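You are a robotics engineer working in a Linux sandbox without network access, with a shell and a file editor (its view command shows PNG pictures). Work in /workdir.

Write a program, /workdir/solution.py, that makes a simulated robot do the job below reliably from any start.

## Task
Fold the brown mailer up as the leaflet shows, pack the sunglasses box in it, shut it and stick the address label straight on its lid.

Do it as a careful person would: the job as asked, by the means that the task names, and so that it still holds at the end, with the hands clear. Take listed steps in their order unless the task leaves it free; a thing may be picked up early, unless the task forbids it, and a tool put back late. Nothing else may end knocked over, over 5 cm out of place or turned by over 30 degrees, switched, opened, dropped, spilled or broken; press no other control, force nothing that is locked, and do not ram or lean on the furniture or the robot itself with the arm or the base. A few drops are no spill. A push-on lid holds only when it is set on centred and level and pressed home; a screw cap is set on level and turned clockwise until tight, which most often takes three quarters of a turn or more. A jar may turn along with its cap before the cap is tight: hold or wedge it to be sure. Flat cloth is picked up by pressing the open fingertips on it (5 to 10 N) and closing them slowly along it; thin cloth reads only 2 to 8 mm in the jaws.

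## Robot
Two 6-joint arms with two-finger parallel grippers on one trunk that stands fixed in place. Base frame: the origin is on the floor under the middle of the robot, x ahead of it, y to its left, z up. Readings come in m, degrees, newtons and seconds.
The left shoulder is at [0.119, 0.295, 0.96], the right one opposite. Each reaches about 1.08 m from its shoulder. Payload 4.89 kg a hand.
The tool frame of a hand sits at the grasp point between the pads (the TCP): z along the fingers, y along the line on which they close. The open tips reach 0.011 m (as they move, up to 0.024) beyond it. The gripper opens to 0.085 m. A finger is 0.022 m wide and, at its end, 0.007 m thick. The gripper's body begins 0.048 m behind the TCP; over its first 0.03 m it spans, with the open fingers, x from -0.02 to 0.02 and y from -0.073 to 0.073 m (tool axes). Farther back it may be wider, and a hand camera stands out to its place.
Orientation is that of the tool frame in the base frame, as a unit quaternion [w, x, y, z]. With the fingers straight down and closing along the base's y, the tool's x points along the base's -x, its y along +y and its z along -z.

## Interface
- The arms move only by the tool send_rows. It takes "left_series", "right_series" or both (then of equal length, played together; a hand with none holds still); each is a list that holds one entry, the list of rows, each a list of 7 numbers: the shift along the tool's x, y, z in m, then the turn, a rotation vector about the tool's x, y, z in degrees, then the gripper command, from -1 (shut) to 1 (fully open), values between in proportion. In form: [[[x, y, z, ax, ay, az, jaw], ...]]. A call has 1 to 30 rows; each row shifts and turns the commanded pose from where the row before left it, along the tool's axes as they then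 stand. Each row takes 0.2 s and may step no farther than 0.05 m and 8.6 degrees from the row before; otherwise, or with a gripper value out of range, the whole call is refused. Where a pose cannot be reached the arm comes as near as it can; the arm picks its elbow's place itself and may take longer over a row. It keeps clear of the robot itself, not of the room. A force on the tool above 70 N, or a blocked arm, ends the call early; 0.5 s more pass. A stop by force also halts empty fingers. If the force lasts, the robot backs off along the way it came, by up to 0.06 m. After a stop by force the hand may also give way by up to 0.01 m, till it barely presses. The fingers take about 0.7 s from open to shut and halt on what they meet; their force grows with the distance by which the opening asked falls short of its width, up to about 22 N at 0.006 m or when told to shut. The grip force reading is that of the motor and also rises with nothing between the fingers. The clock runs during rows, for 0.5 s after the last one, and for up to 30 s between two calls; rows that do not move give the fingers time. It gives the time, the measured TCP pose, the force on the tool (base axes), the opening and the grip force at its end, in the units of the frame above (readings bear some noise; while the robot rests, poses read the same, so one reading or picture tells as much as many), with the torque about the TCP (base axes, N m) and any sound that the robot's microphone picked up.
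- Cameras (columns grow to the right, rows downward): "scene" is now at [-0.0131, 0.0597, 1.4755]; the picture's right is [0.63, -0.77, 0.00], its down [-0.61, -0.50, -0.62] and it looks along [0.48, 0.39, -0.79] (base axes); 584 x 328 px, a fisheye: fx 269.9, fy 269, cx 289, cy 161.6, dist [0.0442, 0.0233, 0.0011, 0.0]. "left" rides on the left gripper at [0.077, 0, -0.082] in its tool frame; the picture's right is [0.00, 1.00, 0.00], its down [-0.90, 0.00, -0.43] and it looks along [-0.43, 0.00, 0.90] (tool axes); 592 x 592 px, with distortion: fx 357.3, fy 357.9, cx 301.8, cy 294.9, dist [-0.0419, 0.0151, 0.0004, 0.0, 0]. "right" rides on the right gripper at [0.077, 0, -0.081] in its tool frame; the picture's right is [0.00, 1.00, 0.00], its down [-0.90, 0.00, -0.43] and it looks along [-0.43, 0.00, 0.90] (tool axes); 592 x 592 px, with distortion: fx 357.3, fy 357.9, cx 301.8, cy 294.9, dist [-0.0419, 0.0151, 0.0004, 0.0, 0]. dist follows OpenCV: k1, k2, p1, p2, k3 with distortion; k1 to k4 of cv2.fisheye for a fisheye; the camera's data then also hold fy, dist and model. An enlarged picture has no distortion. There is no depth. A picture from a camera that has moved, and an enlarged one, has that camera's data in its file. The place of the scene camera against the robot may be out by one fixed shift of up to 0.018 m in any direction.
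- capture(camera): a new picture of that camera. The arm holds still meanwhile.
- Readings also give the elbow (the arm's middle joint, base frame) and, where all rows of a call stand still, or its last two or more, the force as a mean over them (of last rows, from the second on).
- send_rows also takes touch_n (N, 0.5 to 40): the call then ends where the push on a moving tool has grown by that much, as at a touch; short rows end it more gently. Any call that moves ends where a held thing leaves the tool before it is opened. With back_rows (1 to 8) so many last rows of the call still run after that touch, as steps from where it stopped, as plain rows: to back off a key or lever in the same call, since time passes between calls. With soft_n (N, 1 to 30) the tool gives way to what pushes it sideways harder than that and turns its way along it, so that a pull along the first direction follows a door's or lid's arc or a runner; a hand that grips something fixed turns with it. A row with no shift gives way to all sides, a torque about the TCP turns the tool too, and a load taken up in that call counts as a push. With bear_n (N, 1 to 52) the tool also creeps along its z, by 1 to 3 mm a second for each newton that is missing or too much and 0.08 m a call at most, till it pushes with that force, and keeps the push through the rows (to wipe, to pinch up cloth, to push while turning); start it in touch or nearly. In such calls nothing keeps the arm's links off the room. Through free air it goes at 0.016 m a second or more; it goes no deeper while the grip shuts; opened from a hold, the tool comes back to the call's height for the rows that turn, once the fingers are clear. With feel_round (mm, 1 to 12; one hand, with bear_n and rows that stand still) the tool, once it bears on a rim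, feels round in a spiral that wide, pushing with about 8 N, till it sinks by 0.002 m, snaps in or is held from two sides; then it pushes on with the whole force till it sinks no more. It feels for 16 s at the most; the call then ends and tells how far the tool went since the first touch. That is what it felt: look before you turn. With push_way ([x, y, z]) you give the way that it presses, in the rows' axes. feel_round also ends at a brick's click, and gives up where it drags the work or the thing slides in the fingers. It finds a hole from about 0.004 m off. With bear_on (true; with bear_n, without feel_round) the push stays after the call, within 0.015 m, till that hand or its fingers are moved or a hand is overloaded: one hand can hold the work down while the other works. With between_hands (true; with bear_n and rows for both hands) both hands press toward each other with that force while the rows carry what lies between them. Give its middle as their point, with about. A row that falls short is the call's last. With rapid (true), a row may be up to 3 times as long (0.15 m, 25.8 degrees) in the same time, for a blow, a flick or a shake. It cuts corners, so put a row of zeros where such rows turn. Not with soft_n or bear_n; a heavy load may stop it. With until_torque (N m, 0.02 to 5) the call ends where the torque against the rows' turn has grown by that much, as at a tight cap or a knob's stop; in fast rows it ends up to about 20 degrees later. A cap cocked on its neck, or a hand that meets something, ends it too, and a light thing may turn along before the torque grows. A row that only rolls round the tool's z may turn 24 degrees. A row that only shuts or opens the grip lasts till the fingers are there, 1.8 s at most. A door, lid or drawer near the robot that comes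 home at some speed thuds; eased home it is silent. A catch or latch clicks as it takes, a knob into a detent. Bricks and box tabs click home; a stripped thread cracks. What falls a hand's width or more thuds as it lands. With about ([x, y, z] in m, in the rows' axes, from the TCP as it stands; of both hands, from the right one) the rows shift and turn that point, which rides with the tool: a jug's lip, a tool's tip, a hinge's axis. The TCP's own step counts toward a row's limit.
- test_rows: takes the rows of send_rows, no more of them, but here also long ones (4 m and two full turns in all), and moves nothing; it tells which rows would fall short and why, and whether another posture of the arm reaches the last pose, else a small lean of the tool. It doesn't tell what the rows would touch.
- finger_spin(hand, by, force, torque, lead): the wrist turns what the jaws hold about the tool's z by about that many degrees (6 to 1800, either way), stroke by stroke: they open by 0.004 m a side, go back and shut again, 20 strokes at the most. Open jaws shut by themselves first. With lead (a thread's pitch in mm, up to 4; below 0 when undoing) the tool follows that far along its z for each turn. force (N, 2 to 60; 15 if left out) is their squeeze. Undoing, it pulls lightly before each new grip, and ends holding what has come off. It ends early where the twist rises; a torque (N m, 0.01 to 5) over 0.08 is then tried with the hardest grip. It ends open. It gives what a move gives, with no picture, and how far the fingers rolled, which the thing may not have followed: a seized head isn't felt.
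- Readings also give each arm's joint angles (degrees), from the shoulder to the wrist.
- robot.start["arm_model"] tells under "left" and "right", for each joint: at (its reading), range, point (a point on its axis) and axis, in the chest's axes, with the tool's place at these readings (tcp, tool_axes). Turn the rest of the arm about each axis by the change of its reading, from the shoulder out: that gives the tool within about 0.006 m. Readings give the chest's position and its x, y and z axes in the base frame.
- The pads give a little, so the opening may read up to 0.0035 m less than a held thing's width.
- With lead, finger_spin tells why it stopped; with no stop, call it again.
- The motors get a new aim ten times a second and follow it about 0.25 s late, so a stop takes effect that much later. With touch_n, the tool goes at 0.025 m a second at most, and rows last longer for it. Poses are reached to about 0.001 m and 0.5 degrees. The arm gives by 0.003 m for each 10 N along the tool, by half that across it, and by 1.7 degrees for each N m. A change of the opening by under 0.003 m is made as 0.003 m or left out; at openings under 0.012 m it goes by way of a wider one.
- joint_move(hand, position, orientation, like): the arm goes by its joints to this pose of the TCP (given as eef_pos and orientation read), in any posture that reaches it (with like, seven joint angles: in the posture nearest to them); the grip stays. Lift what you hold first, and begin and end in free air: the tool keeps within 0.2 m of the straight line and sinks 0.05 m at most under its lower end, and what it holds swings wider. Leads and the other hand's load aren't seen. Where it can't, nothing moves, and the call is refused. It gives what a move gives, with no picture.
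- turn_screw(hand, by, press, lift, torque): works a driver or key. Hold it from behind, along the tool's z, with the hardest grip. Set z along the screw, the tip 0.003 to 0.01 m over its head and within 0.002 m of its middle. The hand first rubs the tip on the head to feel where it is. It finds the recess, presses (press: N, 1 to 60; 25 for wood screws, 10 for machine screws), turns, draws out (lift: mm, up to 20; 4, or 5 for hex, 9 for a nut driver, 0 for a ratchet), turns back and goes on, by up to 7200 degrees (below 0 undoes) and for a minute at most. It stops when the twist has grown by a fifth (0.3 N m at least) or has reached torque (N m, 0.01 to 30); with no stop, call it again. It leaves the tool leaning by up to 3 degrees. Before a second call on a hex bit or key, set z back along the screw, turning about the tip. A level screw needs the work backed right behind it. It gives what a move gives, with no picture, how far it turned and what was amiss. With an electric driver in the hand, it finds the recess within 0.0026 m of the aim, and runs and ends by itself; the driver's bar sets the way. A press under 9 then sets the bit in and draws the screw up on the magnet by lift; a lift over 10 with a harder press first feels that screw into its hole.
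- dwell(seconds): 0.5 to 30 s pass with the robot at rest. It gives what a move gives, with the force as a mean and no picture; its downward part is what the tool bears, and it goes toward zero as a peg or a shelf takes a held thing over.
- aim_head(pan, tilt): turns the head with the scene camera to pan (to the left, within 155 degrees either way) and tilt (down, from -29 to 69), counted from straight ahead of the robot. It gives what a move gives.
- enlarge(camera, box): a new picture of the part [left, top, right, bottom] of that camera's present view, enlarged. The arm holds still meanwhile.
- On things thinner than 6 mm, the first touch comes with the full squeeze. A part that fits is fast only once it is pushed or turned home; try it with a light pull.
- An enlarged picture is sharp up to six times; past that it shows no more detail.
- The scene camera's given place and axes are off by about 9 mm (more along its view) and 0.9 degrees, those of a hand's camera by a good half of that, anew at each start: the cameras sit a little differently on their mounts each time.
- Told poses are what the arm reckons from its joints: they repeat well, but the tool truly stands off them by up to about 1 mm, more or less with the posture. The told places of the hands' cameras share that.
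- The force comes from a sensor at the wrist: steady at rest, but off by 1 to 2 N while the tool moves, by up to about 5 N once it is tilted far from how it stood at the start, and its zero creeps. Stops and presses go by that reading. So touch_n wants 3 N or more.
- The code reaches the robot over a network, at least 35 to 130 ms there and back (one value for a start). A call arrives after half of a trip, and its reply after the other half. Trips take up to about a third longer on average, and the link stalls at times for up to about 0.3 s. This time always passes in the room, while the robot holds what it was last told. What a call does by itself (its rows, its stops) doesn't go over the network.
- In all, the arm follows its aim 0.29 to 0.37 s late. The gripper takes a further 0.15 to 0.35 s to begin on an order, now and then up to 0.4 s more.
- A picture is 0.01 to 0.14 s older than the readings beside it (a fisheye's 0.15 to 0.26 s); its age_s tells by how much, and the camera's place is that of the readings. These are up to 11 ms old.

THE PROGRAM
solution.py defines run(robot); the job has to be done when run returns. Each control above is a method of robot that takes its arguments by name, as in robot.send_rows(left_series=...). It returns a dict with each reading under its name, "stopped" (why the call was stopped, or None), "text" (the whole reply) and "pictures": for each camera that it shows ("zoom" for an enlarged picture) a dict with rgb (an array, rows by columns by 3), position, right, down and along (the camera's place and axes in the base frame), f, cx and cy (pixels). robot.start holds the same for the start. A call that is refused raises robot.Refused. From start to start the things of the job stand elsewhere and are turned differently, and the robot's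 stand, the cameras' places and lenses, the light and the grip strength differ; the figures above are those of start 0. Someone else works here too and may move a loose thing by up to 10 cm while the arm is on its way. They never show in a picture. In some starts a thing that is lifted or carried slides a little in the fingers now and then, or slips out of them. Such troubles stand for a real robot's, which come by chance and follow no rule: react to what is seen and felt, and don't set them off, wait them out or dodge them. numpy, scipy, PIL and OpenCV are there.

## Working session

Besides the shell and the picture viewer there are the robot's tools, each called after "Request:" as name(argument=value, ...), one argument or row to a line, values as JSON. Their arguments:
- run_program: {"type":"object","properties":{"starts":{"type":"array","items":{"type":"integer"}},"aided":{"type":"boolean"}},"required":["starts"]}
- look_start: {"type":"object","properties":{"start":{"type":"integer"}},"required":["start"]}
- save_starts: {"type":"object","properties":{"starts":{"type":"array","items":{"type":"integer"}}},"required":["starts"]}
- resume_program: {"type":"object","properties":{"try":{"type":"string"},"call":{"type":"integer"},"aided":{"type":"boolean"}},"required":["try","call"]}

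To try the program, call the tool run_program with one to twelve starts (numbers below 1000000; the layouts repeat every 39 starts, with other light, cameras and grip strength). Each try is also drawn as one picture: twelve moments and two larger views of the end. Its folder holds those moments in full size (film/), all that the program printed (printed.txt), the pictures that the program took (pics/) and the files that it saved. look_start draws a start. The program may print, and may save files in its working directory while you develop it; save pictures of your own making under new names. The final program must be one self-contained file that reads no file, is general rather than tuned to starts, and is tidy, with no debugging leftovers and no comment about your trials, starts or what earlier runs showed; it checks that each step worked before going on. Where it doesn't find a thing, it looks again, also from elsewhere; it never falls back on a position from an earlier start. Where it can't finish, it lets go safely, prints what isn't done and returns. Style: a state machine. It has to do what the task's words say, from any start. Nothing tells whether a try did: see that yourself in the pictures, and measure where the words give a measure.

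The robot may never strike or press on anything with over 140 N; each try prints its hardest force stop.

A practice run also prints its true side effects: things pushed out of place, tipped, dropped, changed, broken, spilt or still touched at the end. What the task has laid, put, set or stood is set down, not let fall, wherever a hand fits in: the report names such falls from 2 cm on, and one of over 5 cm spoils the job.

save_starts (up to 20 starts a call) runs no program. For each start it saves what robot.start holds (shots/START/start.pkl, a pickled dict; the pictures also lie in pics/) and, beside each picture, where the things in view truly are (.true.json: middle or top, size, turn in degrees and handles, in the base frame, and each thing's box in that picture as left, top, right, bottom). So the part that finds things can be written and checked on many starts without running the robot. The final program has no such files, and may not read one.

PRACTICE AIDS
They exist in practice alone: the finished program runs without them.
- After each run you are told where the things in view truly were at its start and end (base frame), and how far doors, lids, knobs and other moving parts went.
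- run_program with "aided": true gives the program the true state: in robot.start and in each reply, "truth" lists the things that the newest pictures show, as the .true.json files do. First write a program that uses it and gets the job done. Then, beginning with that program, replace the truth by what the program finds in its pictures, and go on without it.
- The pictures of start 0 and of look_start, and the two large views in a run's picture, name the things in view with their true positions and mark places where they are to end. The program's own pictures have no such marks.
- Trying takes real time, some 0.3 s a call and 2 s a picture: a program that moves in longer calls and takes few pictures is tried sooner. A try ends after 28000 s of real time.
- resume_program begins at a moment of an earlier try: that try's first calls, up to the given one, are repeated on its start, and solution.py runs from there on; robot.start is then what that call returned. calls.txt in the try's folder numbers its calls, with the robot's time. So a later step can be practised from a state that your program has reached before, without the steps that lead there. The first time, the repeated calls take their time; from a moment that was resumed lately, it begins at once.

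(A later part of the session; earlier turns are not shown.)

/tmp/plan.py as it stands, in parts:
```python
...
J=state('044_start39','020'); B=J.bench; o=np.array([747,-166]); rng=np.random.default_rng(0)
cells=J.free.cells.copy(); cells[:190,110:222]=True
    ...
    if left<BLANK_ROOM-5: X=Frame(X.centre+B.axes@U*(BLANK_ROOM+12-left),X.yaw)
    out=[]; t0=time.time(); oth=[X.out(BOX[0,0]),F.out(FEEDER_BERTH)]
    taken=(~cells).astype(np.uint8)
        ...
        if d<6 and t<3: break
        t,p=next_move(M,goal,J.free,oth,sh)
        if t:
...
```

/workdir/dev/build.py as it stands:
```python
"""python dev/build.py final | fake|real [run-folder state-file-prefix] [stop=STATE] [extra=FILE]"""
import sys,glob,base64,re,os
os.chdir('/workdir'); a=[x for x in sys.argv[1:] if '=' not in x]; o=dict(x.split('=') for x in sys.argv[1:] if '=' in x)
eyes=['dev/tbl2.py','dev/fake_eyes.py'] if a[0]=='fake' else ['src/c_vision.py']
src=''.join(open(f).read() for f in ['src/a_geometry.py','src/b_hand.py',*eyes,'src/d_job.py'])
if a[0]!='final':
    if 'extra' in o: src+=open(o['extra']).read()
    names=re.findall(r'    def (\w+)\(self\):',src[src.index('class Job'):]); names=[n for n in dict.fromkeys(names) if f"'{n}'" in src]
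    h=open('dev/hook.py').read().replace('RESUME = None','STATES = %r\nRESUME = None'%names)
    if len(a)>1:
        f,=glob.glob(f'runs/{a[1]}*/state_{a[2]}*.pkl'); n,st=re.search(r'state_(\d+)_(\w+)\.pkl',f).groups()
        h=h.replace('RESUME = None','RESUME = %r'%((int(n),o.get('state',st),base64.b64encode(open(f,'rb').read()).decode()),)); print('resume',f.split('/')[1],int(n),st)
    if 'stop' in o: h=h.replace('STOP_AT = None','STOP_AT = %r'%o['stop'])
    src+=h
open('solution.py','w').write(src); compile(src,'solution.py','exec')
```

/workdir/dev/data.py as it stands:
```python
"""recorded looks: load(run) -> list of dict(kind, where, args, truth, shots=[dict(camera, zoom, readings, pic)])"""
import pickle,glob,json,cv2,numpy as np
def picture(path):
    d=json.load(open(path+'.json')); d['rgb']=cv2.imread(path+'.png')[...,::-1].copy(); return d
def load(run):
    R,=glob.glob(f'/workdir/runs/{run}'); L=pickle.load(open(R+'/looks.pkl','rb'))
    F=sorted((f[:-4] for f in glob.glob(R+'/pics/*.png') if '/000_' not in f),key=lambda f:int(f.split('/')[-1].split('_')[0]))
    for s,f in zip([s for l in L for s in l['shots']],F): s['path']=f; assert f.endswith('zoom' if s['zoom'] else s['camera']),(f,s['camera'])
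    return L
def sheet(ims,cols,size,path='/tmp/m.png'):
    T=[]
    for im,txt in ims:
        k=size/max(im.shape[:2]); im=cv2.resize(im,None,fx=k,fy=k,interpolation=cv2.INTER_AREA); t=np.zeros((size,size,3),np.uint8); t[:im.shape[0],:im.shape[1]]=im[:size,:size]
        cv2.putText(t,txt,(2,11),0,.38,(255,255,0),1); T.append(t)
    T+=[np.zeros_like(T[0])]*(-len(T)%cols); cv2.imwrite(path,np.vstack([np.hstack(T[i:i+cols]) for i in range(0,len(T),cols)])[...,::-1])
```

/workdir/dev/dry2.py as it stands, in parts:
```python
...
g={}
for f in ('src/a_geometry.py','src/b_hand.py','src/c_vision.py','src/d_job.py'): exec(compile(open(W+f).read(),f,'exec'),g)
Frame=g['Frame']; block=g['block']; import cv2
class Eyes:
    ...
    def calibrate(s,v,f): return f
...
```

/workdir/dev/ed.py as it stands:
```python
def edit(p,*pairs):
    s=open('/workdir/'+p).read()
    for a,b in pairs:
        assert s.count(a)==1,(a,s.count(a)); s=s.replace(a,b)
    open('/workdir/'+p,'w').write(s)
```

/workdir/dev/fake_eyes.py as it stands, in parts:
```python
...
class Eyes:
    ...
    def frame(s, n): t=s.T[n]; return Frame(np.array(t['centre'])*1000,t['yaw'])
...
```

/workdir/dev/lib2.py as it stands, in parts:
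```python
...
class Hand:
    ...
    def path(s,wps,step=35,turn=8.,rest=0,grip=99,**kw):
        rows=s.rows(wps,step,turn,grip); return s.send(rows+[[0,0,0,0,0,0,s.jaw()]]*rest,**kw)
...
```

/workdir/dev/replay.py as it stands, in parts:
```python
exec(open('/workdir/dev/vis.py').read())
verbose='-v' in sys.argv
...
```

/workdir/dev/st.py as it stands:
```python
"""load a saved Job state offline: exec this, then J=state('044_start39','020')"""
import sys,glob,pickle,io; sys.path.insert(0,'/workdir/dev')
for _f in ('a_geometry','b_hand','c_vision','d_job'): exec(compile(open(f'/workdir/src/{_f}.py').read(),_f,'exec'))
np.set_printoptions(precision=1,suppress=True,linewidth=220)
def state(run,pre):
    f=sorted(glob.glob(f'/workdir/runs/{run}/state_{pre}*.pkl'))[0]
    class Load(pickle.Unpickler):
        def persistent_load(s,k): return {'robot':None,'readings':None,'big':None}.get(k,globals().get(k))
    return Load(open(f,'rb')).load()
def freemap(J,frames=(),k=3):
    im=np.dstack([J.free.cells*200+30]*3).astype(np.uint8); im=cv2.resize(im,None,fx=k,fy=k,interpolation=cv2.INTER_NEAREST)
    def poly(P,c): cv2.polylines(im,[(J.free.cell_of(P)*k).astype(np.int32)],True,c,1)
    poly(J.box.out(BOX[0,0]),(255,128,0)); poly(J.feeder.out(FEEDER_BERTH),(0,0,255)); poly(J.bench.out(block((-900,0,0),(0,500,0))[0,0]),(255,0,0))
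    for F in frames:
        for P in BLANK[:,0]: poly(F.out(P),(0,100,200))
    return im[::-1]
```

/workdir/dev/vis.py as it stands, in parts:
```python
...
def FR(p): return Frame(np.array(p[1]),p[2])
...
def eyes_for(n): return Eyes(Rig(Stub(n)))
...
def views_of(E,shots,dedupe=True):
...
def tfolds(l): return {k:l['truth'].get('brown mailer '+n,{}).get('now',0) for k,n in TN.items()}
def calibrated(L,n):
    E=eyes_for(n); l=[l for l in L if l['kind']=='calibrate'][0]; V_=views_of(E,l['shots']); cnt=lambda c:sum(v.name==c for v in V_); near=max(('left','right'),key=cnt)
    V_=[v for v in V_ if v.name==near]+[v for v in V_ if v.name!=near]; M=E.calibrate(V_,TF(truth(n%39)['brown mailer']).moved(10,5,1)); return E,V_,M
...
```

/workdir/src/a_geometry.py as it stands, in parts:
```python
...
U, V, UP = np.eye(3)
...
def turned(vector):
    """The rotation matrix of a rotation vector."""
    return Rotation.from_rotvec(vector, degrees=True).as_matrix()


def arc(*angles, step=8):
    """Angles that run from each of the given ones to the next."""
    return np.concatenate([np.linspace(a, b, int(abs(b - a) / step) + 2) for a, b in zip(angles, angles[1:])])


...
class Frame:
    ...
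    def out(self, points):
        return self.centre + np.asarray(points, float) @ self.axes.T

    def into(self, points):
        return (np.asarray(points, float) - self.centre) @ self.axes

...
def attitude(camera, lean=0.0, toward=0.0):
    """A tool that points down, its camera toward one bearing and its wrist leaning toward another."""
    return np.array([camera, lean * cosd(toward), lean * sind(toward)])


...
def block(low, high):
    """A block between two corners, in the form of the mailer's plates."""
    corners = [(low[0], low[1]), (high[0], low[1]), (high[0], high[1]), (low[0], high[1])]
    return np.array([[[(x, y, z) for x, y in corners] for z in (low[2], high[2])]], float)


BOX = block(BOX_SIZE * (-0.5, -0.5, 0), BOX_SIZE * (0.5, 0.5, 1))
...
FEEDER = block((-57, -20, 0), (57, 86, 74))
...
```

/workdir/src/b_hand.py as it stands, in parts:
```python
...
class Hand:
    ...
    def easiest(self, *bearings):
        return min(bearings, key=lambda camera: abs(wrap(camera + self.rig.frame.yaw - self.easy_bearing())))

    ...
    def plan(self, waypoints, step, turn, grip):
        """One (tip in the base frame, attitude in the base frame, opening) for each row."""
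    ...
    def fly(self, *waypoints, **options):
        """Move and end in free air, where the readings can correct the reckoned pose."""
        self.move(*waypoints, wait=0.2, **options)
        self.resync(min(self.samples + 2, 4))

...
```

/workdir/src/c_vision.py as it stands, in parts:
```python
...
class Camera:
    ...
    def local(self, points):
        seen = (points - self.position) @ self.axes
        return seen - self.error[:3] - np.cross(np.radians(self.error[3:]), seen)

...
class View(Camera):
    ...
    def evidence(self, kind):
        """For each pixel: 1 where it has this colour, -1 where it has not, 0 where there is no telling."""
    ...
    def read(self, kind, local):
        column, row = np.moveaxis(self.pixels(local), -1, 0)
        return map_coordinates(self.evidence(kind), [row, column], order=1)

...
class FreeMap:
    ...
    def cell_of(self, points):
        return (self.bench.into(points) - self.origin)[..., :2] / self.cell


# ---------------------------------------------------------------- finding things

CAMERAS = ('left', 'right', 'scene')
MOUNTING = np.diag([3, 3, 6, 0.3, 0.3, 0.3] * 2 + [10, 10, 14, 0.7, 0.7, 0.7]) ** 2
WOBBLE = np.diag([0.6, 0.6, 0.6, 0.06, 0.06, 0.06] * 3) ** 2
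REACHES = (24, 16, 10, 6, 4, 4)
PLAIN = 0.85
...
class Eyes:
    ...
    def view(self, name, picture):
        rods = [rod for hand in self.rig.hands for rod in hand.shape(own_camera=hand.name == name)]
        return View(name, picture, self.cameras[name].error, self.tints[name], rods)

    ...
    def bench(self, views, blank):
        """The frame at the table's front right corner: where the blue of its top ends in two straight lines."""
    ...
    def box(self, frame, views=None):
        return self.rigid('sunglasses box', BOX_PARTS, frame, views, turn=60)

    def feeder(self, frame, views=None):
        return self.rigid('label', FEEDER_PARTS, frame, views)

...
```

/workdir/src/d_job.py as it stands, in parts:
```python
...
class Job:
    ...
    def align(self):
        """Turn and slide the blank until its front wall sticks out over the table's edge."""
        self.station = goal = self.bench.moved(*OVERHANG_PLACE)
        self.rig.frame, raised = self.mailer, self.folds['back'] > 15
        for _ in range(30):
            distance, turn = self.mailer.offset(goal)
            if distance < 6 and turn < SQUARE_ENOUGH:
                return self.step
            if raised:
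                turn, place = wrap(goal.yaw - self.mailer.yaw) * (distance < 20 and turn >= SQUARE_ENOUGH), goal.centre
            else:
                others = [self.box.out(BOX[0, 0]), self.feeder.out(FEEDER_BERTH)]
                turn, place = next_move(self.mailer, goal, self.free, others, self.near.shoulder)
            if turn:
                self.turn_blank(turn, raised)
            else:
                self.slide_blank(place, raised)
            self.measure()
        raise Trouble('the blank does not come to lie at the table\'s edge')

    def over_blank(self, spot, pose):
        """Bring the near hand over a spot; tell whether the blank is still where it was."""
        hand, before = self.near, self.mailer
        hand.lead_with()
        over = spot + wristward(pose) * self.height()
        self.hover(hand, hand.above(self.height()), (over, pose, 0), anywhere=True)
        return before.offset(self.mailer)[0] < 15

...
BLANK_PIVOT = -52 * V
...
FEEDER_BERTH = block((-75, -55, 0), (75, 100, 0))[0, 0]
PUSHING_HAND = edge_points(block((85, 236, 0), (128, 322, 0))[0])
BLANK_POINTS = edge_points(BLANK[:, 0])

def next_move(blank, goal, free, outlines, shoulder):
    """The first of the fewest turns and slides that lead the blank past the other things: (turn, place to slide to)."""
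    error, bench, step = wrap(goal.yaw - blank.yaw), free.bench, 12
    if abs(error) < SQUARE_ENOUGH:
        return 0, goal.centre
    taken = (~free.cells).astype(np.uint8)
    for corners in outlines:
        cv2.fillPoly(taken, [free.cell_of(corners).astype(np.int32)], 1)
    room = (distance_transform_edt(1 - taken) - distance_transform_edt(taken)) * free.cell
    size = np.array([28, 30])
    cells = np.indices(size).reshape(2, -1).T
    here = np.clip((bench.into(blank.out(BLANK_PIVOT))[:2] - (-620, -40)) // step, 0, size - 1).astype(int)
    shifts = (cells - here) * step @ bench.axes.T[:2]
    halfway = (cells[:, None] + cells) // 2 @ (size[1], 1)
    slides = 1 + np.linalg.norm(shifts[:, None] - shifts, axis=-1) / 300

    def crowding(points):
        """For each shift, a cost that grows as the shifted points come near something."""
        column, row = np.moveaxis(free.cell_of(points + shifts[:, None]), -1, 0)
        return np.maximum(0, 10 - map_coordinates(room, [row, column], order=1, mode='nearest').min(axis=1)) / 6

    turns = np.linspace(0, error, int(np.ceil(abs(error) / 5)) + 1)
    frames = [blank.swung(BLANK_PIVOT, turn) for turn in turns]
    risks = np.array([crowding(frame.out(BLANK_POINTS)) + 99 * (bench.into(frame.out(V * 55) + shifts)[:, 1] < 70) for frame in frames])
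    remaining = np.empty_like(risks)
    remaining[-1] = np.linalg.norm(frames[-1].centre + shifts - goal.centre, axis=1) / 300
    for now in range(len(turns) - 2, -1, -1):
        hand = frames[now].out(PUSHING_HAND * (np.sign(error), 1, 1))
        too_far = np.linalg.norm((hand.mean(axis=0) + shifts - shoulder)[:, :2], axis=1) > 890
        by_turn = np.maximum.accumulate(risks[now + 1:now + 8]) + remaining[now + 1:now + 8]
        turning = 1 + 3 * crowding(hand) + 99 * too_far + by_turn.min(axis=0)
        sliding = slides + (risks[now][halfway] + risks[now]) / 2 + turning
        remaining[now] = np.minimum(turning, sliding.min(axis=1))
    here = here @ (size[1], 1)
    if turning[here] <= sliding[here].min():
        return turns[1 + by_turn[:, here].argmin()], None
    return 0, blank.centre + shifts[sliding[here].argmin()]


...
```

```bash
cd /workdir && python - <<'E'
import sys; sys.path.insert(0,'dev')
from ed import edit
edit('src/d_job.py',
("def next_move(blank, goal, free, outlines, shoulder):","def next_move(blank, goal, free, box, feeder, shoulder):"),
("""    taken = (~free.cells).astype(np.uint8)
    for corners in outlines:
        cv2.fillPoly(taken, [free.cell_of(corners).astype(np.int32)], 1)
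    room = (distance_transform_edt(1 - taken) - distance_transform_edt(taken)) * free.cell
""","""    blank_room, hand_room = (free.room(box.out(BOX[0, 0]), feeder.out(corners)) for corners in (FEEDER[0, 0], FEEDER_BERTH))
"""),
("    halfway = (cells[:, None] + cells) // 2 @ (size[1], 1)\n","    between = [(cells[:, None] * (4 - part) + cells * part + 2) // 4 @ (size[1], 1) for part in (1, 2, 3, 4)]\n"),
("def crowding(points):","def crowding(room, points):"),
("return np.maximum(0, 10 - map_coordinates(room, [row, column], order=1, mode='nearest').min(axis=1)) / 6","return np.maximum(0, 1 - map_coordinates(room, [row, column], order=1, mode='nearest').min(axis=1) / 10) ** 2"),
("""    risks = np.array([crowding(frame.out(BLANK_POINTS)) + 99 * (bench.into(frame.out(V * 55) + shifts)[:, 1] < 70) for frame in frames])
""","""    tipping = np.array([bench.into(frame.out(V * 55) + shifts)[:, 1] < 70 for frame in frames])
    risks = 99 * tipping + [crowding(blank_room, frame.out(BLANK_POINTS)) for frame in frames]
"""),
("3 * crowding(hand)","3 * crowding(hand_room, hand)"),
("(risks[now][halfway] + risks[now]) / 2 + turning","np.max([risks[now][place] for place in between], axis=0) + turning"),
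("""                others = [self.box.out(BOX[0, 0]), self.feeder.out(FEEDER_BERTH)]
                turn, place = next_move(self.mailer, goal, self.free, others, self.near.shoulder)
""","""                turn, place = next_move(self.mailer, goal, self.free, self.box, self.feeder, self.near.shoulder)
"""))
edit('src/c_vision.py',
("""        return (self.bench.into(points) - self.origin)[..., :2] / self.cell
""","""        return (self.bench.into(points) - self.origin)[..., :2] / self.cell

    def room(self, *polygons):
        \"\"\"For each cell, its distance from all that stands on the table and from these polygons; below zero inside.\"\"\"
        taken = (~self.cells).astype(np.uint8)
        for corners in polygons:
            cv2.fillPoly(taken, [self.cell_of(corners).astype(np.int32)], 1)
        return (distance_transform_edt(1 - taken) - distance_transform_edt(taken)) * self.cell
"""))
edit('/tmp/plan.py',("next_move(M,goal,J.free,oth,sh)","next_move(M,goal,J.free,X,F,sh)"),("F.out(FEEDER_BERTH)]","F.out(FEEDER[0,0])]"))
E
python /tmp/plan.py
```

```text
Traceback (most recent call last):
  File "<stdin>", line 35, in <module>
  File "/workdir/dev/ed.py", line 2, in edit
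    s=open('/workdir/'+p).read()
      ~~~~^^^^^^^^^^^^^^^
FileNotFoundError: [Errno 2] No such file or directory: '/workdir//tmp/plan.py'
Traceback (most recent call last):
  File "/tmp/plan.py", line 20, in <module>
    t,p=next_move(M,goal,J.free,oth,sh)
        ~~~~~~~~~^^^^^^^^^^^^^^^^^^^^^^
TypeError: next_move() missing 1 required positional argument: 'shoulder'
```

```bash
cd /workdir && sed -i 's/next_move(M,goal,J.free,oth,sh)/next_move(M,goal,J.free,X,F,sh)/; s/F.out(FEEDER_BERTH)\]/F.out(FEEDER[0,0])]/' /tmp/plan.py && cp /tmp/plan.py dev/plan.py && python dev/plan.py
```

```text
0 13 c0 -5 worst -5 hand 10 (-502,196) 5 (-493,223) 5 (-483,193) (-487,201) 5 (-478,190) 5 (-467,133) 5 (-448,25) 29 4.1s
1 14 c0 20 worst -15 hand 5 (-367,88) -15 (-387,125) (-378,103) -5 (-387,134) -9 (-419,173) -10 (-470,173) -25 (-470,35) -4 (-470,35) 3.7s
3 10 c0 33 worst -25 hand 8 -25 (-403,70) (-387,75) (-400,75) -34 (-357,45) -34 (-434,26) -26 (-470,35) 4.3s
6 4 c0 -2 worst -7 hand 53 (-448,160) 19 (-470,35) (-470,35) 0.4s
9 11 c0 18 worst 4 hand 4 (-481,117) 5 (-464,105) (-476,105) 10 (-457,53) (-455,66) 10 (-437,23) 25 (-470,35) 2.9s
12 13 c0 7 worst -18 hand 5 (-392,69) -34 (-375,129) -14 (-401,136) (-408,153) -4 (-442,191) -4 (-437,23) (-438,36) -24 (-470,35) 3.9s
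13 6 c0 5 worst -1 hand 6 (-396,127) -19 (-446,79) -21 (-470,35) (-470,35) 1.0s
15 5 c0 -10 worst 7 hand 18 (-396,136) -9 (-438,155) -27 (-470,35) 1.1s
17 9 c0 -3 worst -28 hand 12 (-357,46) -34 (-433,78) (-422,91) -10 (-461,69) (-469,33) -20 (-470,35) 2.2s
18 5 c0 -7 worst -3 hand 14 -5 (-451,92) (-452,31) -24 (-470,35) 0.9s
19 6 c0 25 worst -28 hand 3 (-358,53) -33 (-434,25) -27 (-470,35) (-470,35) 1.4s
22 9 c0 18 worst -5 hand 9 -15 (-385,73) -33 (-359,78) -20 (-398,52) -4 -31 (-470,35) 3.4s
23 4 c0 7 worst 1 hand 11 (-431,31) (-436,22) -28 (-470,35) 0.7s
28 4 c0 13 worst 6 hand 4 (-413,174) (-426,43) -32 (-470,35) 0.8s
29 5 c0 -6 worst -33 hand 10 (-361,189) -30 (-420,31) -32 (-470,35) 1.4s
33 1 c0 -3 worst -3 hand 99 (-470,35) 0.0s
34 4 c0 9 worst 7 hand 19 -9 (-452,91) -18 (-470,35) 0.7s
36 12 c0 -5 worst -4 hand 0 (-373,70) (-384,64) -34 (-368,97) -5 (-388,111) (-389,39) (-390,30) -15 (-426,38) -29 (-470,35) 4.1s
```

```bash
cd /workdir && python - <<'E'
import sys; sys.path.insert(0,'dev')
from ed import edit
edit('src/d_job.py',
("block((85, 236, 0), (128, 322, 0))","block((90, 236, 0), (124, 276, 0))"),
("risks = 99 * tipping + [crowding(blank_room, frame.out(BLANK_POINTS)) for frame in frames]","risks = 99 * tipping + [crowding(blank_room, frame.out(BLANK_POINTS)) * 0.6 for frame in frames]"),
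("""        if raised:
            spot, aside, pivot, camera = np.array([215, -way * 65, 0.5]), -way * 15 * V, np.array([-45, 20, 0]), 0
        else:
            spot, aside, pivot = np.array([way * 94, 256, 0.5]), way * 15 * U, BLANK_PIVOT
            camera = hand.easiest(turn / 2, turn / 2 + 180) - turn / 2
        if self.over_blank(spot + aside, attitude(camera)):
            hand.fly((spot + aside + UP * 12,))
            swing = [(pivot + turned(UP * angle) @ (spot - pivot), attitude(camera + angle)) for angle in arc(0, turn, step=3)]
""","""        if raised:
            spot, aside, pivot = np.array([215, -way * 65, 0.5]), -way * 15 * V, np.array([-45, 20, 0])
            camera, lean = 0, 0
        else:
            spot, aside, pivot = np.array([way * 94, 256, 2.0]), way * 15 * U, BLANK_PIVOT
            camera, lean = hand.easiest(turn / 2, turn / 2 + 180) - turn / 2, 15
        if self.over_blank(spot + aside, attitude(camera, lean, 270)):
            hand.fly((spot + aside + UP * 12,))
            swing = [(pivot + turned(UP * angle) @ (spot - pivot), attitude(camera + angle, lean, 270 + angle))
                     for angle in arc(0, turn, step=3)]
"""))
E
python dev/plan.py;  python dev/dry2.py 9 3 17 0 19 22 12 29 36 1| cut -c1-200 | grep  "calls\|align"
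```

```text
0 7 c0 -5 worst 6 hand 12 (-478,136) 9 (-460,130) 14 (-434,81) 31 (-470,35) 1.8s
1 4 c0 20 worst -5 hand 5 -29 (-459,71) -28 (-470,35) 0.8s
3 9 c0 33 worst 7 hand 10 -25 (-402,189) -34 -5 (-405,42) (-399,36) -19 -33 (-470,35) 3.3s
9 5 c0 18 worst 3 hand 14 (-469,141) 14 (-434,99) 33 (-470,35) 1.1s
12 9 c0 7 worst -7 hand 12 (-392,81) -34 (-409,45) (-407,33) -14 (-432,40) -33 (-470,35) (-470,35) 2.4s
13 4 c0 5 worst -9 hand 20 (-420,163) -5 -33 (-470,35) 0.9s
15 5 c0 -10 worst 6 hand 13 (-432,172) -5 -32 (-470,35) (-470,35) 0.9s
17 8 c0 -3 worst -4 hand 8 (-393,58) -15 (-410,62) -25 (-464,60) (-469,44) -24 (-470,35) 2.2s
18 4 c0 -7 worst -3 hand 18 (-455,42) (-451,29) -28 (-470,35) 0.7s
19 9 c0 25 worst 5 hand 9 (-394,89) (-390,69) -14 (-411,142) -15 (-446,55) (-444,36) -33 (-470,35) 2.8s
20 3 c0 12 worst -3 hand 84 -14 (-470,35) (-470,35) 0.1s
22 8 c0 18 worst 8 hand 14 (-384,106) -35 (-387,66) -34 (-403,76) -35 -6 (-470,35) 2.8s
23 3 c0 7 worst -3 hand 22 (-455,43) -29 (-470,35) 0.5s
27 4 c0 10 worst 6 hand 52 (-446,83) -19 (-470,35) (-470,35) 0.4s
29 7 c0 -6 worst 1 hand 11 (-397,117) -19 (-418,176) -14 (-457,105) -27 (-470,35) 1.9s
31 4 c0 -2 worst 0 hand 98 (-447,75) -10 (-470,35) (-470,35) 0.3s
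32 2 c0 7 worst -2 hand 71 8 (-470,35) 0.1s
33 1 c0 -3 worst -3 hand 99 (-470,35) 0.0s
34 5 c0 9 worst 1 hand 8 (-461,64) -28 (-470,35) (-470,35) -3 0.6s
36 7 c0 -5 worst 5 hand 11 (-385,70) -34 (-402,110) -15 (-441,73) -34 (-470,35) 2.1s
38 4 c0 7 worst 7 hand 14 (-457,103) -27 (-470,35) (-470,35) 0.5s
9 calls 252 time 719 [-469.  141.] 19 [-447.   31.] 28 skew [171, 0, 0]
3 calls 260 time 739 -25 [-409.   72.] -35 [-412.   41.] -20 -35 [-470.   35.] skew [203, 0, 0]
17 calls 260 time 734 [-405.   46.] -34 [-468.   80.] -29 [-470.   35.] skew [181, 0, 0]
0 calls 252 time 716 [-478.  136.] 19 [-443.   99.] 33 [-470.   35.] skew [174, 0, 0]
19 calls 257 time 735 [-406.  125.] -28 [-461.   71.] -33 [-470.   35.] skew [203, 0, 0]
22 calls 258 time 734 [-408.   82.] -30 -35 [-422.   98.] -35 [-470.   35.] skew [177, 0, 0]
12 calls 263 time 743 [-404.   93.] -34 [-415.   49.] -14 [-441.   45.] -34 [-470.   35.] skew [177, 0, 0]
29 calls 255 time 721 [-409.  117.] -19 [-434.   46.] -9 -33 [-470.   35.] skew [199, 0, 0]
36 calls 257 time 731 [-409.   82.] -14 -34 [-446.   94.] -34 [-470.   35.] skew [177, 0, 0]
1 calls 251 time 717 -19 [-440.   41.] -5 -34 [-470.   35.] skew [177, 0, 0]
turn_blank:355<align l feeder 5(9)
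```

```bash
cd /workdir && python dev/build.py real
```

```text
(no output)
```

Request:
run_program(
  starts=[42,56],
)

```text
start 42: the program ran to its end; ended at 868 s after 477 calls; force stops 1, the hardest at 70 N; side effects: none; picture: runs/045_start42/film.png
truly, at the start (base frame, m): brown mailer middle [0.691, -0.235, 0.741], turned 24.0 degrees; sunglasses box middle [0.604, -0.515, 0.758], turned -177.0 degrees; brown mailer inside top [0.689, -0.232, 0.743], turned 24.0 degrees; address label middle [0.728, -0.457, 0.815], turned -92.0 degrees; brown mailer left lid wing middle [0.517, -0.114, 0.741], turned to 0.0 degrees (shut 90.0, open 0.0); brown mailer tuck flap middle [0.585, 0.008, 0.741], turned to -0.0 degrees (shut 90.0, open 0.0); brown mailer lid middle [0.619, -0.071, 0.741], turned to -0.0 degrees (shut 90.0, open 0.0); brown mailer left back ear middle [0.544, -0.202, 0.741], turned to 0.0 degrees (shut 90.0, open 0.0); brown mailer left inner wall middle [0.508, -0.315, 0.741], turned to -0.0 degrees (shut 90.0, open 0.0); brown mailer back wall middle [0.654, -0.152, 0.741], turned to -0.0 degrees (shut 90.0, open 0.0); brown mailer left wall top middle [0.539, -0.301, 0.741], turned to -0.0 degrees (shut 90.0, open 0.0); brow pad middle [0.593, 0.143, 0.754], turned -90.0 degrees; brown mailer left outer wall middle [0.571, -0.287, 0.741], turned to -0.0 degrees (shut 90.0, open 0.0); brown mailer left front ear middle [0.615, -0.365, 0.741], turned to -0.0 degrees (shut 90.0, open 0.0); brown mailer right lid wing middle [0.72, -0.026, 0.741], turned to 0.0 degrees (shut 90.0, open 0.0); ear grip middle [0.663, 0.143, 0.764], turned -90.0 degrees
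truly, at the end (base frame, m): brown mailer middle [0.657, -0.157, 0.741], turned -67.0 degrees; sunglasses box middle [0.663, -0.154, 0.761], turned 113.0 degrees; brown mailer inside top [0.66, -0.156, 0.743], turned -67.0 degrees; address label middle [0.663, -0.173, 0.804], turned -67.0 degrees; brown mailer lid middle [0.657, -0.157, 0.802], turned to 91.5 degrees (shut 90.0, open 0.0); brown mailer right wall top middle [0.694, -0.245, 0.805], turned to 85.1 degrees (shut 90.0, open 0.0); brown mailer front wall middle [0.602, -0.181, 0.773], turned to 89.4 degrees (shut 90.0, open 0.0); brown mailer left wall top middle [0.619, -0.07, 0.805], turned to 85.8 degrees (shut 90.0, open 0.0); brown mailer tuck flap middle [0.605, -0.18, 0.772], turned to 88.1 degrees (shut 90.0, open 0.0); brown mailer right lid wing middle [0.692, -0.236, 0.779], turned to 93.4 degrees (shut 90.0, open 0.0); brown mailer right front ear middle [0.664, -0.258, 0.772], turned to 89.5 degrees (shut 90.0, open 0.0); brown mailer right inner wall middle [0.693, -0.241, 0.774], turned to 94.2 degrees (shut 90.0, open 0.0); brown mailer right outer wall middle [0.696, -0.248, 0.773], turned to 89.6 degrees (shut 90.0, open 0.0); brown mailer left lid wing middle [0.624, -0.077, 0.779], turned to 91.2 degrees (shut 90.0, open 0.0); brown mailer left front ear middle [0.589, -0.083, 0.772], turned to 89.5 degrees (shut 90.0, open 0.0); brown mailer back wall middle [0.711, -0.134, 0.773], turned to 90.8 degrees (shut 90.0, open 0.0)
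truly, parts that move: brown mailer left lid wing turns from 90 (shut) to 0 (open) degrees: 0 at the start, 0 to 155.6 on the way, 91.2 at the end; brown mailer tuck flap turns from 90 (shut) to 0 (open) degrees: -0 at the start, -0 to 115.3 on the way, 88.1 at the end; brown mailer lid turns from 90 (shut) to 0 (open) degrees: -0 at the start, -1 to 91.5 on the way, 91.5 at the end; brown mailer left back ear turns from 90 (shut) to 0 (open) degrees: 0 at the start, -74.7 to 155 on the way, 89.5 at the end; brown mailer left inner wall turns from 90 (shut) to 0 (open) degrees: -0 at the start, -0 to 109.6 on the way, 93.5 at the end; brown mailer back wall turns from 90 (shut) to 0 (open) degrees: -0 at the start, -0.6 to 161.3 on the way, 90.8 at the end; brown mailer left wall top turns from 90 (shut) to 0 (open) degrees: -0 at the start, -0.5 to 97.1 on the way, 85.8 at the end; brown mailer left outer wall turns from 90 (shut) to 0 (open) degrees: -0 at the start, -0.2 to 90.4 on the way, 89.6 at the end
0 survey; 20 make_room; 20 align; 99 lift_back; 122 raise_back; 148 raise_front; TROUBLE the left arm stopped: stopped in row 25 (right hand): the force on the tool passed its limit at 70 N (the readings are from after the stop); the commanded pose is now the measured one
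raise_front: the left arm stopped: stopped in row 25 (right hand): the force on the tool passed its limit at 70 N (the readings are from after the stop); the commanded pose is now the measured one
161 recover; 170 align; 170 raise_front; 193 present_side; 208 fold_ears; 227 raise_side; 236 roll_side; 249 fold_wing; 263 present_side; 279 fold_ears; 295 raise_side; 304 roll_side; 317 crease_tuck; 328 fold_wing; 339 face_front; 348 fetch_box; 360 fetch_box; 360 pick_box; 373 pack; 391 face_front; 391 shut; 417 peel_label; 431 stick_label; 448 rub_label; The label lies 0.0 degrees from straight.
The mailer is folded, packed, shut and labelled.

start 56: the program ran to its end; ended at 215 s after 148 calls; force stops 0; side effects: none; picture: runs/045_start56/film.png
truly, at the start (base frame, m): brown mailer middle [0.748, 0.467, 0.741], turned 18.0 degrees; sunglasses box middle [0.774, 0.187, 0.758], turned -34.0 degrees; brown mailer inside top [0.747, 0.47, 0.743], turned 18.0 degrees; address label middle [0.897, 0.263, 0.815], turned -70.0 degrees; ear grip middle [0.438, 0.641, 0.764], turned -45.0 degrees; brow pad middle [0.389, 0.591, 0.754], turned -45.0 degrees; side shield middle [0.49, 0.693, 0.772], turned -45.0 degrees; brown mailer left back ear middle [0.605, 0.514, 0.741], turned to 0.0 degrees (shut 90.0, open 0.0); brown mailer left lid wing middle [0.588, 0.604, 0.741], turned to 0.0 degrees (shut 90.0, open 0.0); brown mailer left inner wall middle [0.559, 0.405, 0.741], turned to 0.0 degrees (shut 90.0, open 0.0); left sport temple middle [0.543, 0.753, 0.816], turned -45.0 degrees; brown mailer left wall top middle [0.591, 0.416, 0.741], turned to 0.0 degrees (shut 90.0, open 0.0); brown mailer left outer wall middle [0.624, 0.427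, 0.741], turned to -0.0 degrees (shut 90.0, open 0.0); ear grip middle [0.378, 0.701, 0.764], turned -45.0 degrees; brow pad middle [0.328, 0.652, 0.754], turned -45.0 degrees; side shield middle [0.43, 0.753, 0.772], turned -45.0 degrees
truly, at the end (base frame, m): brown mailer middle [0.488, 0.293, 0.701], turned -45.0 degrees; sunglasses box middle [0.82, 0.142, 0.758], turned -34.0 degrees; brown mailer inside top [0.489, 0.294, 0.705], turned -45.0 degrees; address label middle [0.897, 0.263, 0.815], turned -70.0 degrees; brown mailer tuck flap middle [0.632, 0.437, 0.87], turned to 0.0 degrees (shut 90.0, open 0.0); brown mailer left lid wing middle [0.507, 0.468, 0.817], turned to 0.0 degrees (shut 90.0, open 0.0); brown mailer lid middle [0.585, 0.39, 0.816], turned to -1.0 degrees (shut 90.0, open 0.0)
truly, parts that move: brown mailer left back ear turns from 90 (shut) to 0 (open) degrees: 0 at the start, 0 to 0.2 on the way, 0.2 at the end; brown mailer left lid wing turns from 90 (shut) to 0 (open) degrees: 0 at the start, 0 to 0 on the way, 0 at the end; brown mailer left inner wall turns from 90 (shut) to 0 (open) degrees: 0 at the start, 0 to 0 on the way, 0 at the end; brown mailer left wall top turns from 90 (shut) to 0 (open) degrees: 0 at the start, 0 to 0 on the way, 0 at the end; brown mailer left outer wall turns from 90 (shut) to 0 (open) degrees: -0 at the start, -0 to -0 on the way, -0 at the end; brown mailer back wall turns from 90 (shut) to 0 (open) degrees: -0 at the start, -2.1 to -0 on the way, -2.1 at the end; brown mailer lid turns from 90 (shut) to 0 (open) degrees: -0 at the start, -1 to -0 on the way, -1 at the end; brown mailer right back ear turns from 90 (shut) to 0 (open) degrees: 0 at the start, 0 to 0.3 on the way, 0.3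 at the end
0 survey; 20 make_room; 32 make_room; 32 align; TROUBLE the mailer is not to be seen
align: the mailer is not to be seen
89 recover; 96 align; TROUBLE the left hand did not land where it should
align: the left hand did not land where it should
102 recover; 109 align; TROUBLE the left hand did not land where it should
align: the left hand did not land where it should
115 recover; 122 align; TROUBLE the left hand did not land where it should
align: the left hand did not land where it should
128 recover; 135 align; TROUBLE the left hand did not land where it should
align: the left hand did not land where it should
141 recover; Not done: folding the mailer, packing the sunglasses box, shutting the mailer, sticking the label on
```

```bash
cd /workdir; grep -n "PLAN\|SEE\|TROUB" runs/045_start56/log.txt | cut -c1-130 | sed -n 8,45p; sed -n '/^7[6-9] /,/^10[0-2] /p' runs/045_start56/log.txt | cut -c1-150
```

```text
16:PLAN shove_box [60 0]
18:24 SEE box [-185 213 12] cpu0.1 | 
24:32 SEE box [-120 214 12] cpu0.1 | 
27:PLAN turn_blank [-29]
29:36 SEE mailer [-401 392 63]  cpu0.2 | 
34:43 SEE mailer [-409 364 35]  cpu0.2 | 
35:PLAN turn_blank [-4]
37:47 SEE mailer [-409 364 35]  cpu0.2 | 
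41:53 SEE mailer [-409 356 30]  cpu0.2 | 
42:PLAN slide_blank [-469 356 0]
44:57 SEE mailer [-409 357 30]  cpu0.2 | 
50:65 SEE mailer [-466 354 29]  cpu0.2 | 
51:PLAN turn_blank [-29]
53:69 SEE mailer [-466 354 29]  cpu0.2 | 
58:76 SEE mailer [-443 350 0] tuck2 cpu0.2 | 
59:PLAN slide_blank [-470 35 0]
61:80 SEE mailer [-443 350 0]  cpu0.2 | 
68:TROUBLE align the mailer is not to be seen
74:96 SEE mailer [-462 70 0] front-3 back38 r-outer-2 cpu1.1 | 
76:PLAN slide_blank [-470 35 0]
78:100 SEE mailer [-462 68 1] front-9 l-backear-2 r-backear-2 cpu0.6 | 
81:TROUBLE align the left hand did not land where it should
87:109 SEE mailer [-462 70 0]  cpu0.6 | 
89:PLAN slide_blank [-470 35 0]
91:113 SEE mailer [-463 71 0] front-64 cpu0.6 | 
94:TROUBLE align the left hand did not land where it should
100:122 SEE mailer [-462 70 0] front-78 l-frontear-3 cpu0.6 | 
102:PLAN slide_blank [-470 35 0]
104:126 SEE mailer [-462 69 0] front-66 cpu0.6 | 
107:TROUBLE align the left hand did not land where it should
113:135 SEE mailer [-462 70 0] front-78 cpu0.6 | 
115:PLAN slide_blank [-470 35 0]
117:139 SEE mailer [-462 70 0] front-67 cpu0.5 | 
120:TROUBLE align the left hand did not land where it should
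126:148 SEE mailer [-462 70 0] front-78 cpu0.6 | 
76 SEE mailer [-443 350 0] tuck2 cpu0.2 | 
PLAN slide_blank [-470 35 0]
77 t106 hover:1073<over_blank:1201 l 10 tip [0 36 132] F [-0 1 0] w0.0  
80 SEE mailer [-443 350 0]  cpu0.2 | 
81 t108 slide_blank:1210<align:1192 l 4 tip [-0 35 27] F [1 0 1] w0.0  
82 t111 slide_blank:1210<align:1192 l 9 tip [-0 35 2] F [1 0 2] w0.0 stopped in row 9 touch 
83 t113 slide_blank:1211<align:1192 l 8 tip [-0 35 2] F [-2 -3 14] w0.0  
84 t120 slide_blank:1212<align:1192 l 30 tip [-22 -201 2] F [0 6 14] w0.0  
85 t124 slide_blank:1212<align:1192 l 18 tip [-34 -351 -51] F [1 0 0] w0.0  
86 t126 slide_blank:1213<align:1192 l 8 tip [-35 -350 150] F [1 0 -0] w0.0  
TROUBLE align the mailer is not to be seen
===== recover 89
90 t129 free_hands:998<recover:1008 l 3 tip [-7 -34 150] F [1 0 -0] w14.1  
91 t130 free_hands:999<recover:1008 l 4 tip [-7 -34 199] F [1 0 0] w14.1  
92 t132 stand_off:1098<recover:1009 r 3 tip [91 -321 425] F [-0 -0 -1] w85.1  
93 t134 sight:1104<seek:1110 l 9 tip [-76 20 447] F [0 -0 -0] w85.1  
96 SEE mailer [-462 70 0] front-3 back38 r-outer-2 cpu1.1 | 
===== align 96
PLAN slide_blank [-470 35 0]
97 t139 hover:1073<over_blank:1201 l 12 tip [-41 -32 160] F [-0 -1 2] w0.0  
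100 SEE mailer [-462 68 1] front-9 l-backear-2 r-backear-2 cpu0.6 | 
```

View /workdir/runs/045_start56/film.png

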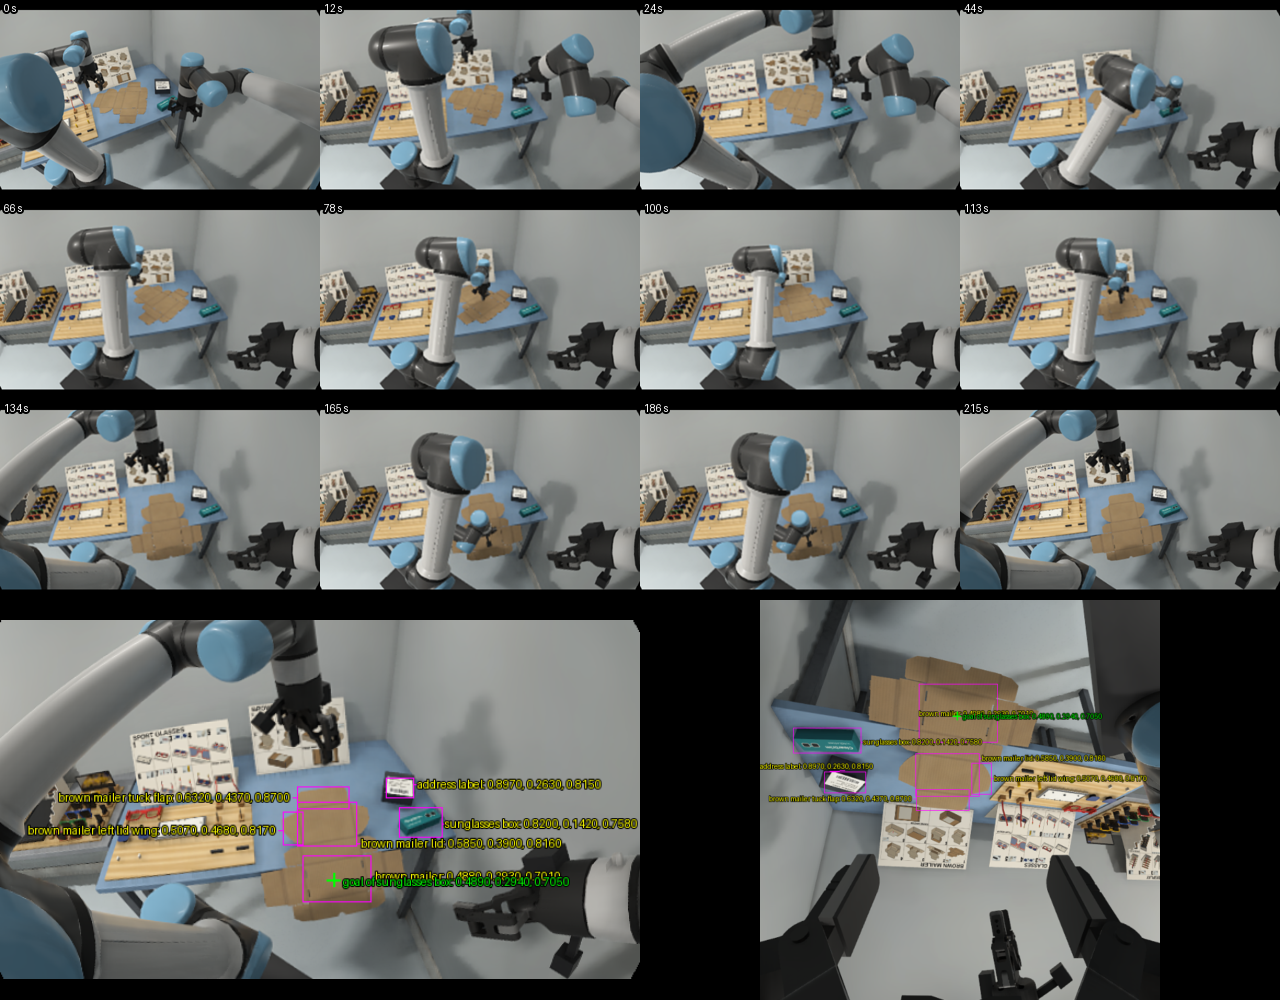

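```bash
cd /workdir && head -16 runs/045_start56/log.txt | cut -c1-120; cat > /tmp/b.py <<'E'
exec(open('/workdir/dev/vis.py').read())
L=load('045_start56'); E=eyes_for(56); 
l=[l for l in L if l['kind']=='calibrate'][0]; V_=views_of(E,l['shots'],False); M=E.calibrate(V_,FR(l['args'][1])); print(M.centre,M.yaw)
points = M.out([(x, y, 0) for x in range(-700, 701, 7) for y in range(-700, 701, 7)])
votes = sum(view.read('blue', view.local(points)) for view in V_).reshape(201,201)
ims=[(np.dstack([np.clip(votes*30+128,0,255),(votes>1.5)*255,np.clip(votes*30+128,0,255)]).astype(np.uint8).repeat(2,0).repeat(2,1),'votes')]
for v in V_:
    im=v.rgb.copy(); e=v.evidence('blue'); im[e>0.5]=im[e>0.5]//2+np.array([0,120,0],np.uint8); im[v.hidden>0]=im[v.hidden>0]//2+np.array([60,0,60],np.uint8); ims.append((im,v.name))
sheet(ims,4,360)
E
rm -f /tmp/m.png; python /tmp/b.py
```

```text
===== survey 0
4 SEE find_blank [759 480 18] cpu2.2 | 
5 t9 stand_off:1098<survey:1121 r 14 tip [-330 -228 425] F [-0 -0 -2] w85.1  
6 t12 sight:1104<survey:1124 l 13 tip [-50 97 363] F [-0 0 1] w85.1  
9 t16 sight:1104<survey:1124 l 13 tip [-88 81 407] F [0 -1 0] w85.1  
12 t19 sight:1104<survey:1124 l 13 tip [-55 56 363] F [1 -0 1] w85.1  
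15 SEE calibrate [749 465 18] cpu0.4 | 
15 SEE bench [753 -96 -45] cpu0.3 | 
16 t24 sight:1104<seek:1110 l 18 tip [-302 -131 447] F [1 -0 0] w85.1  
19 SEE box [-184 214 12] cpu0.0 | 
19 SEE find_box [-184 214 12] cpu0.7 | 
19 SEE feeder [-150 355 -25] cpu0.0 | 
19 SEE find_feeder [-150 355 -25] cpu3.2 | 
20 t31 stand_off:1098<survey:1138 r 9 tip [-594 -328 425] F [-1 1 -1] w85.1  
===== make_room 20
PLAN shove_box [60 0]
[748.7 465.1 740. ] 17.86064011345423
```

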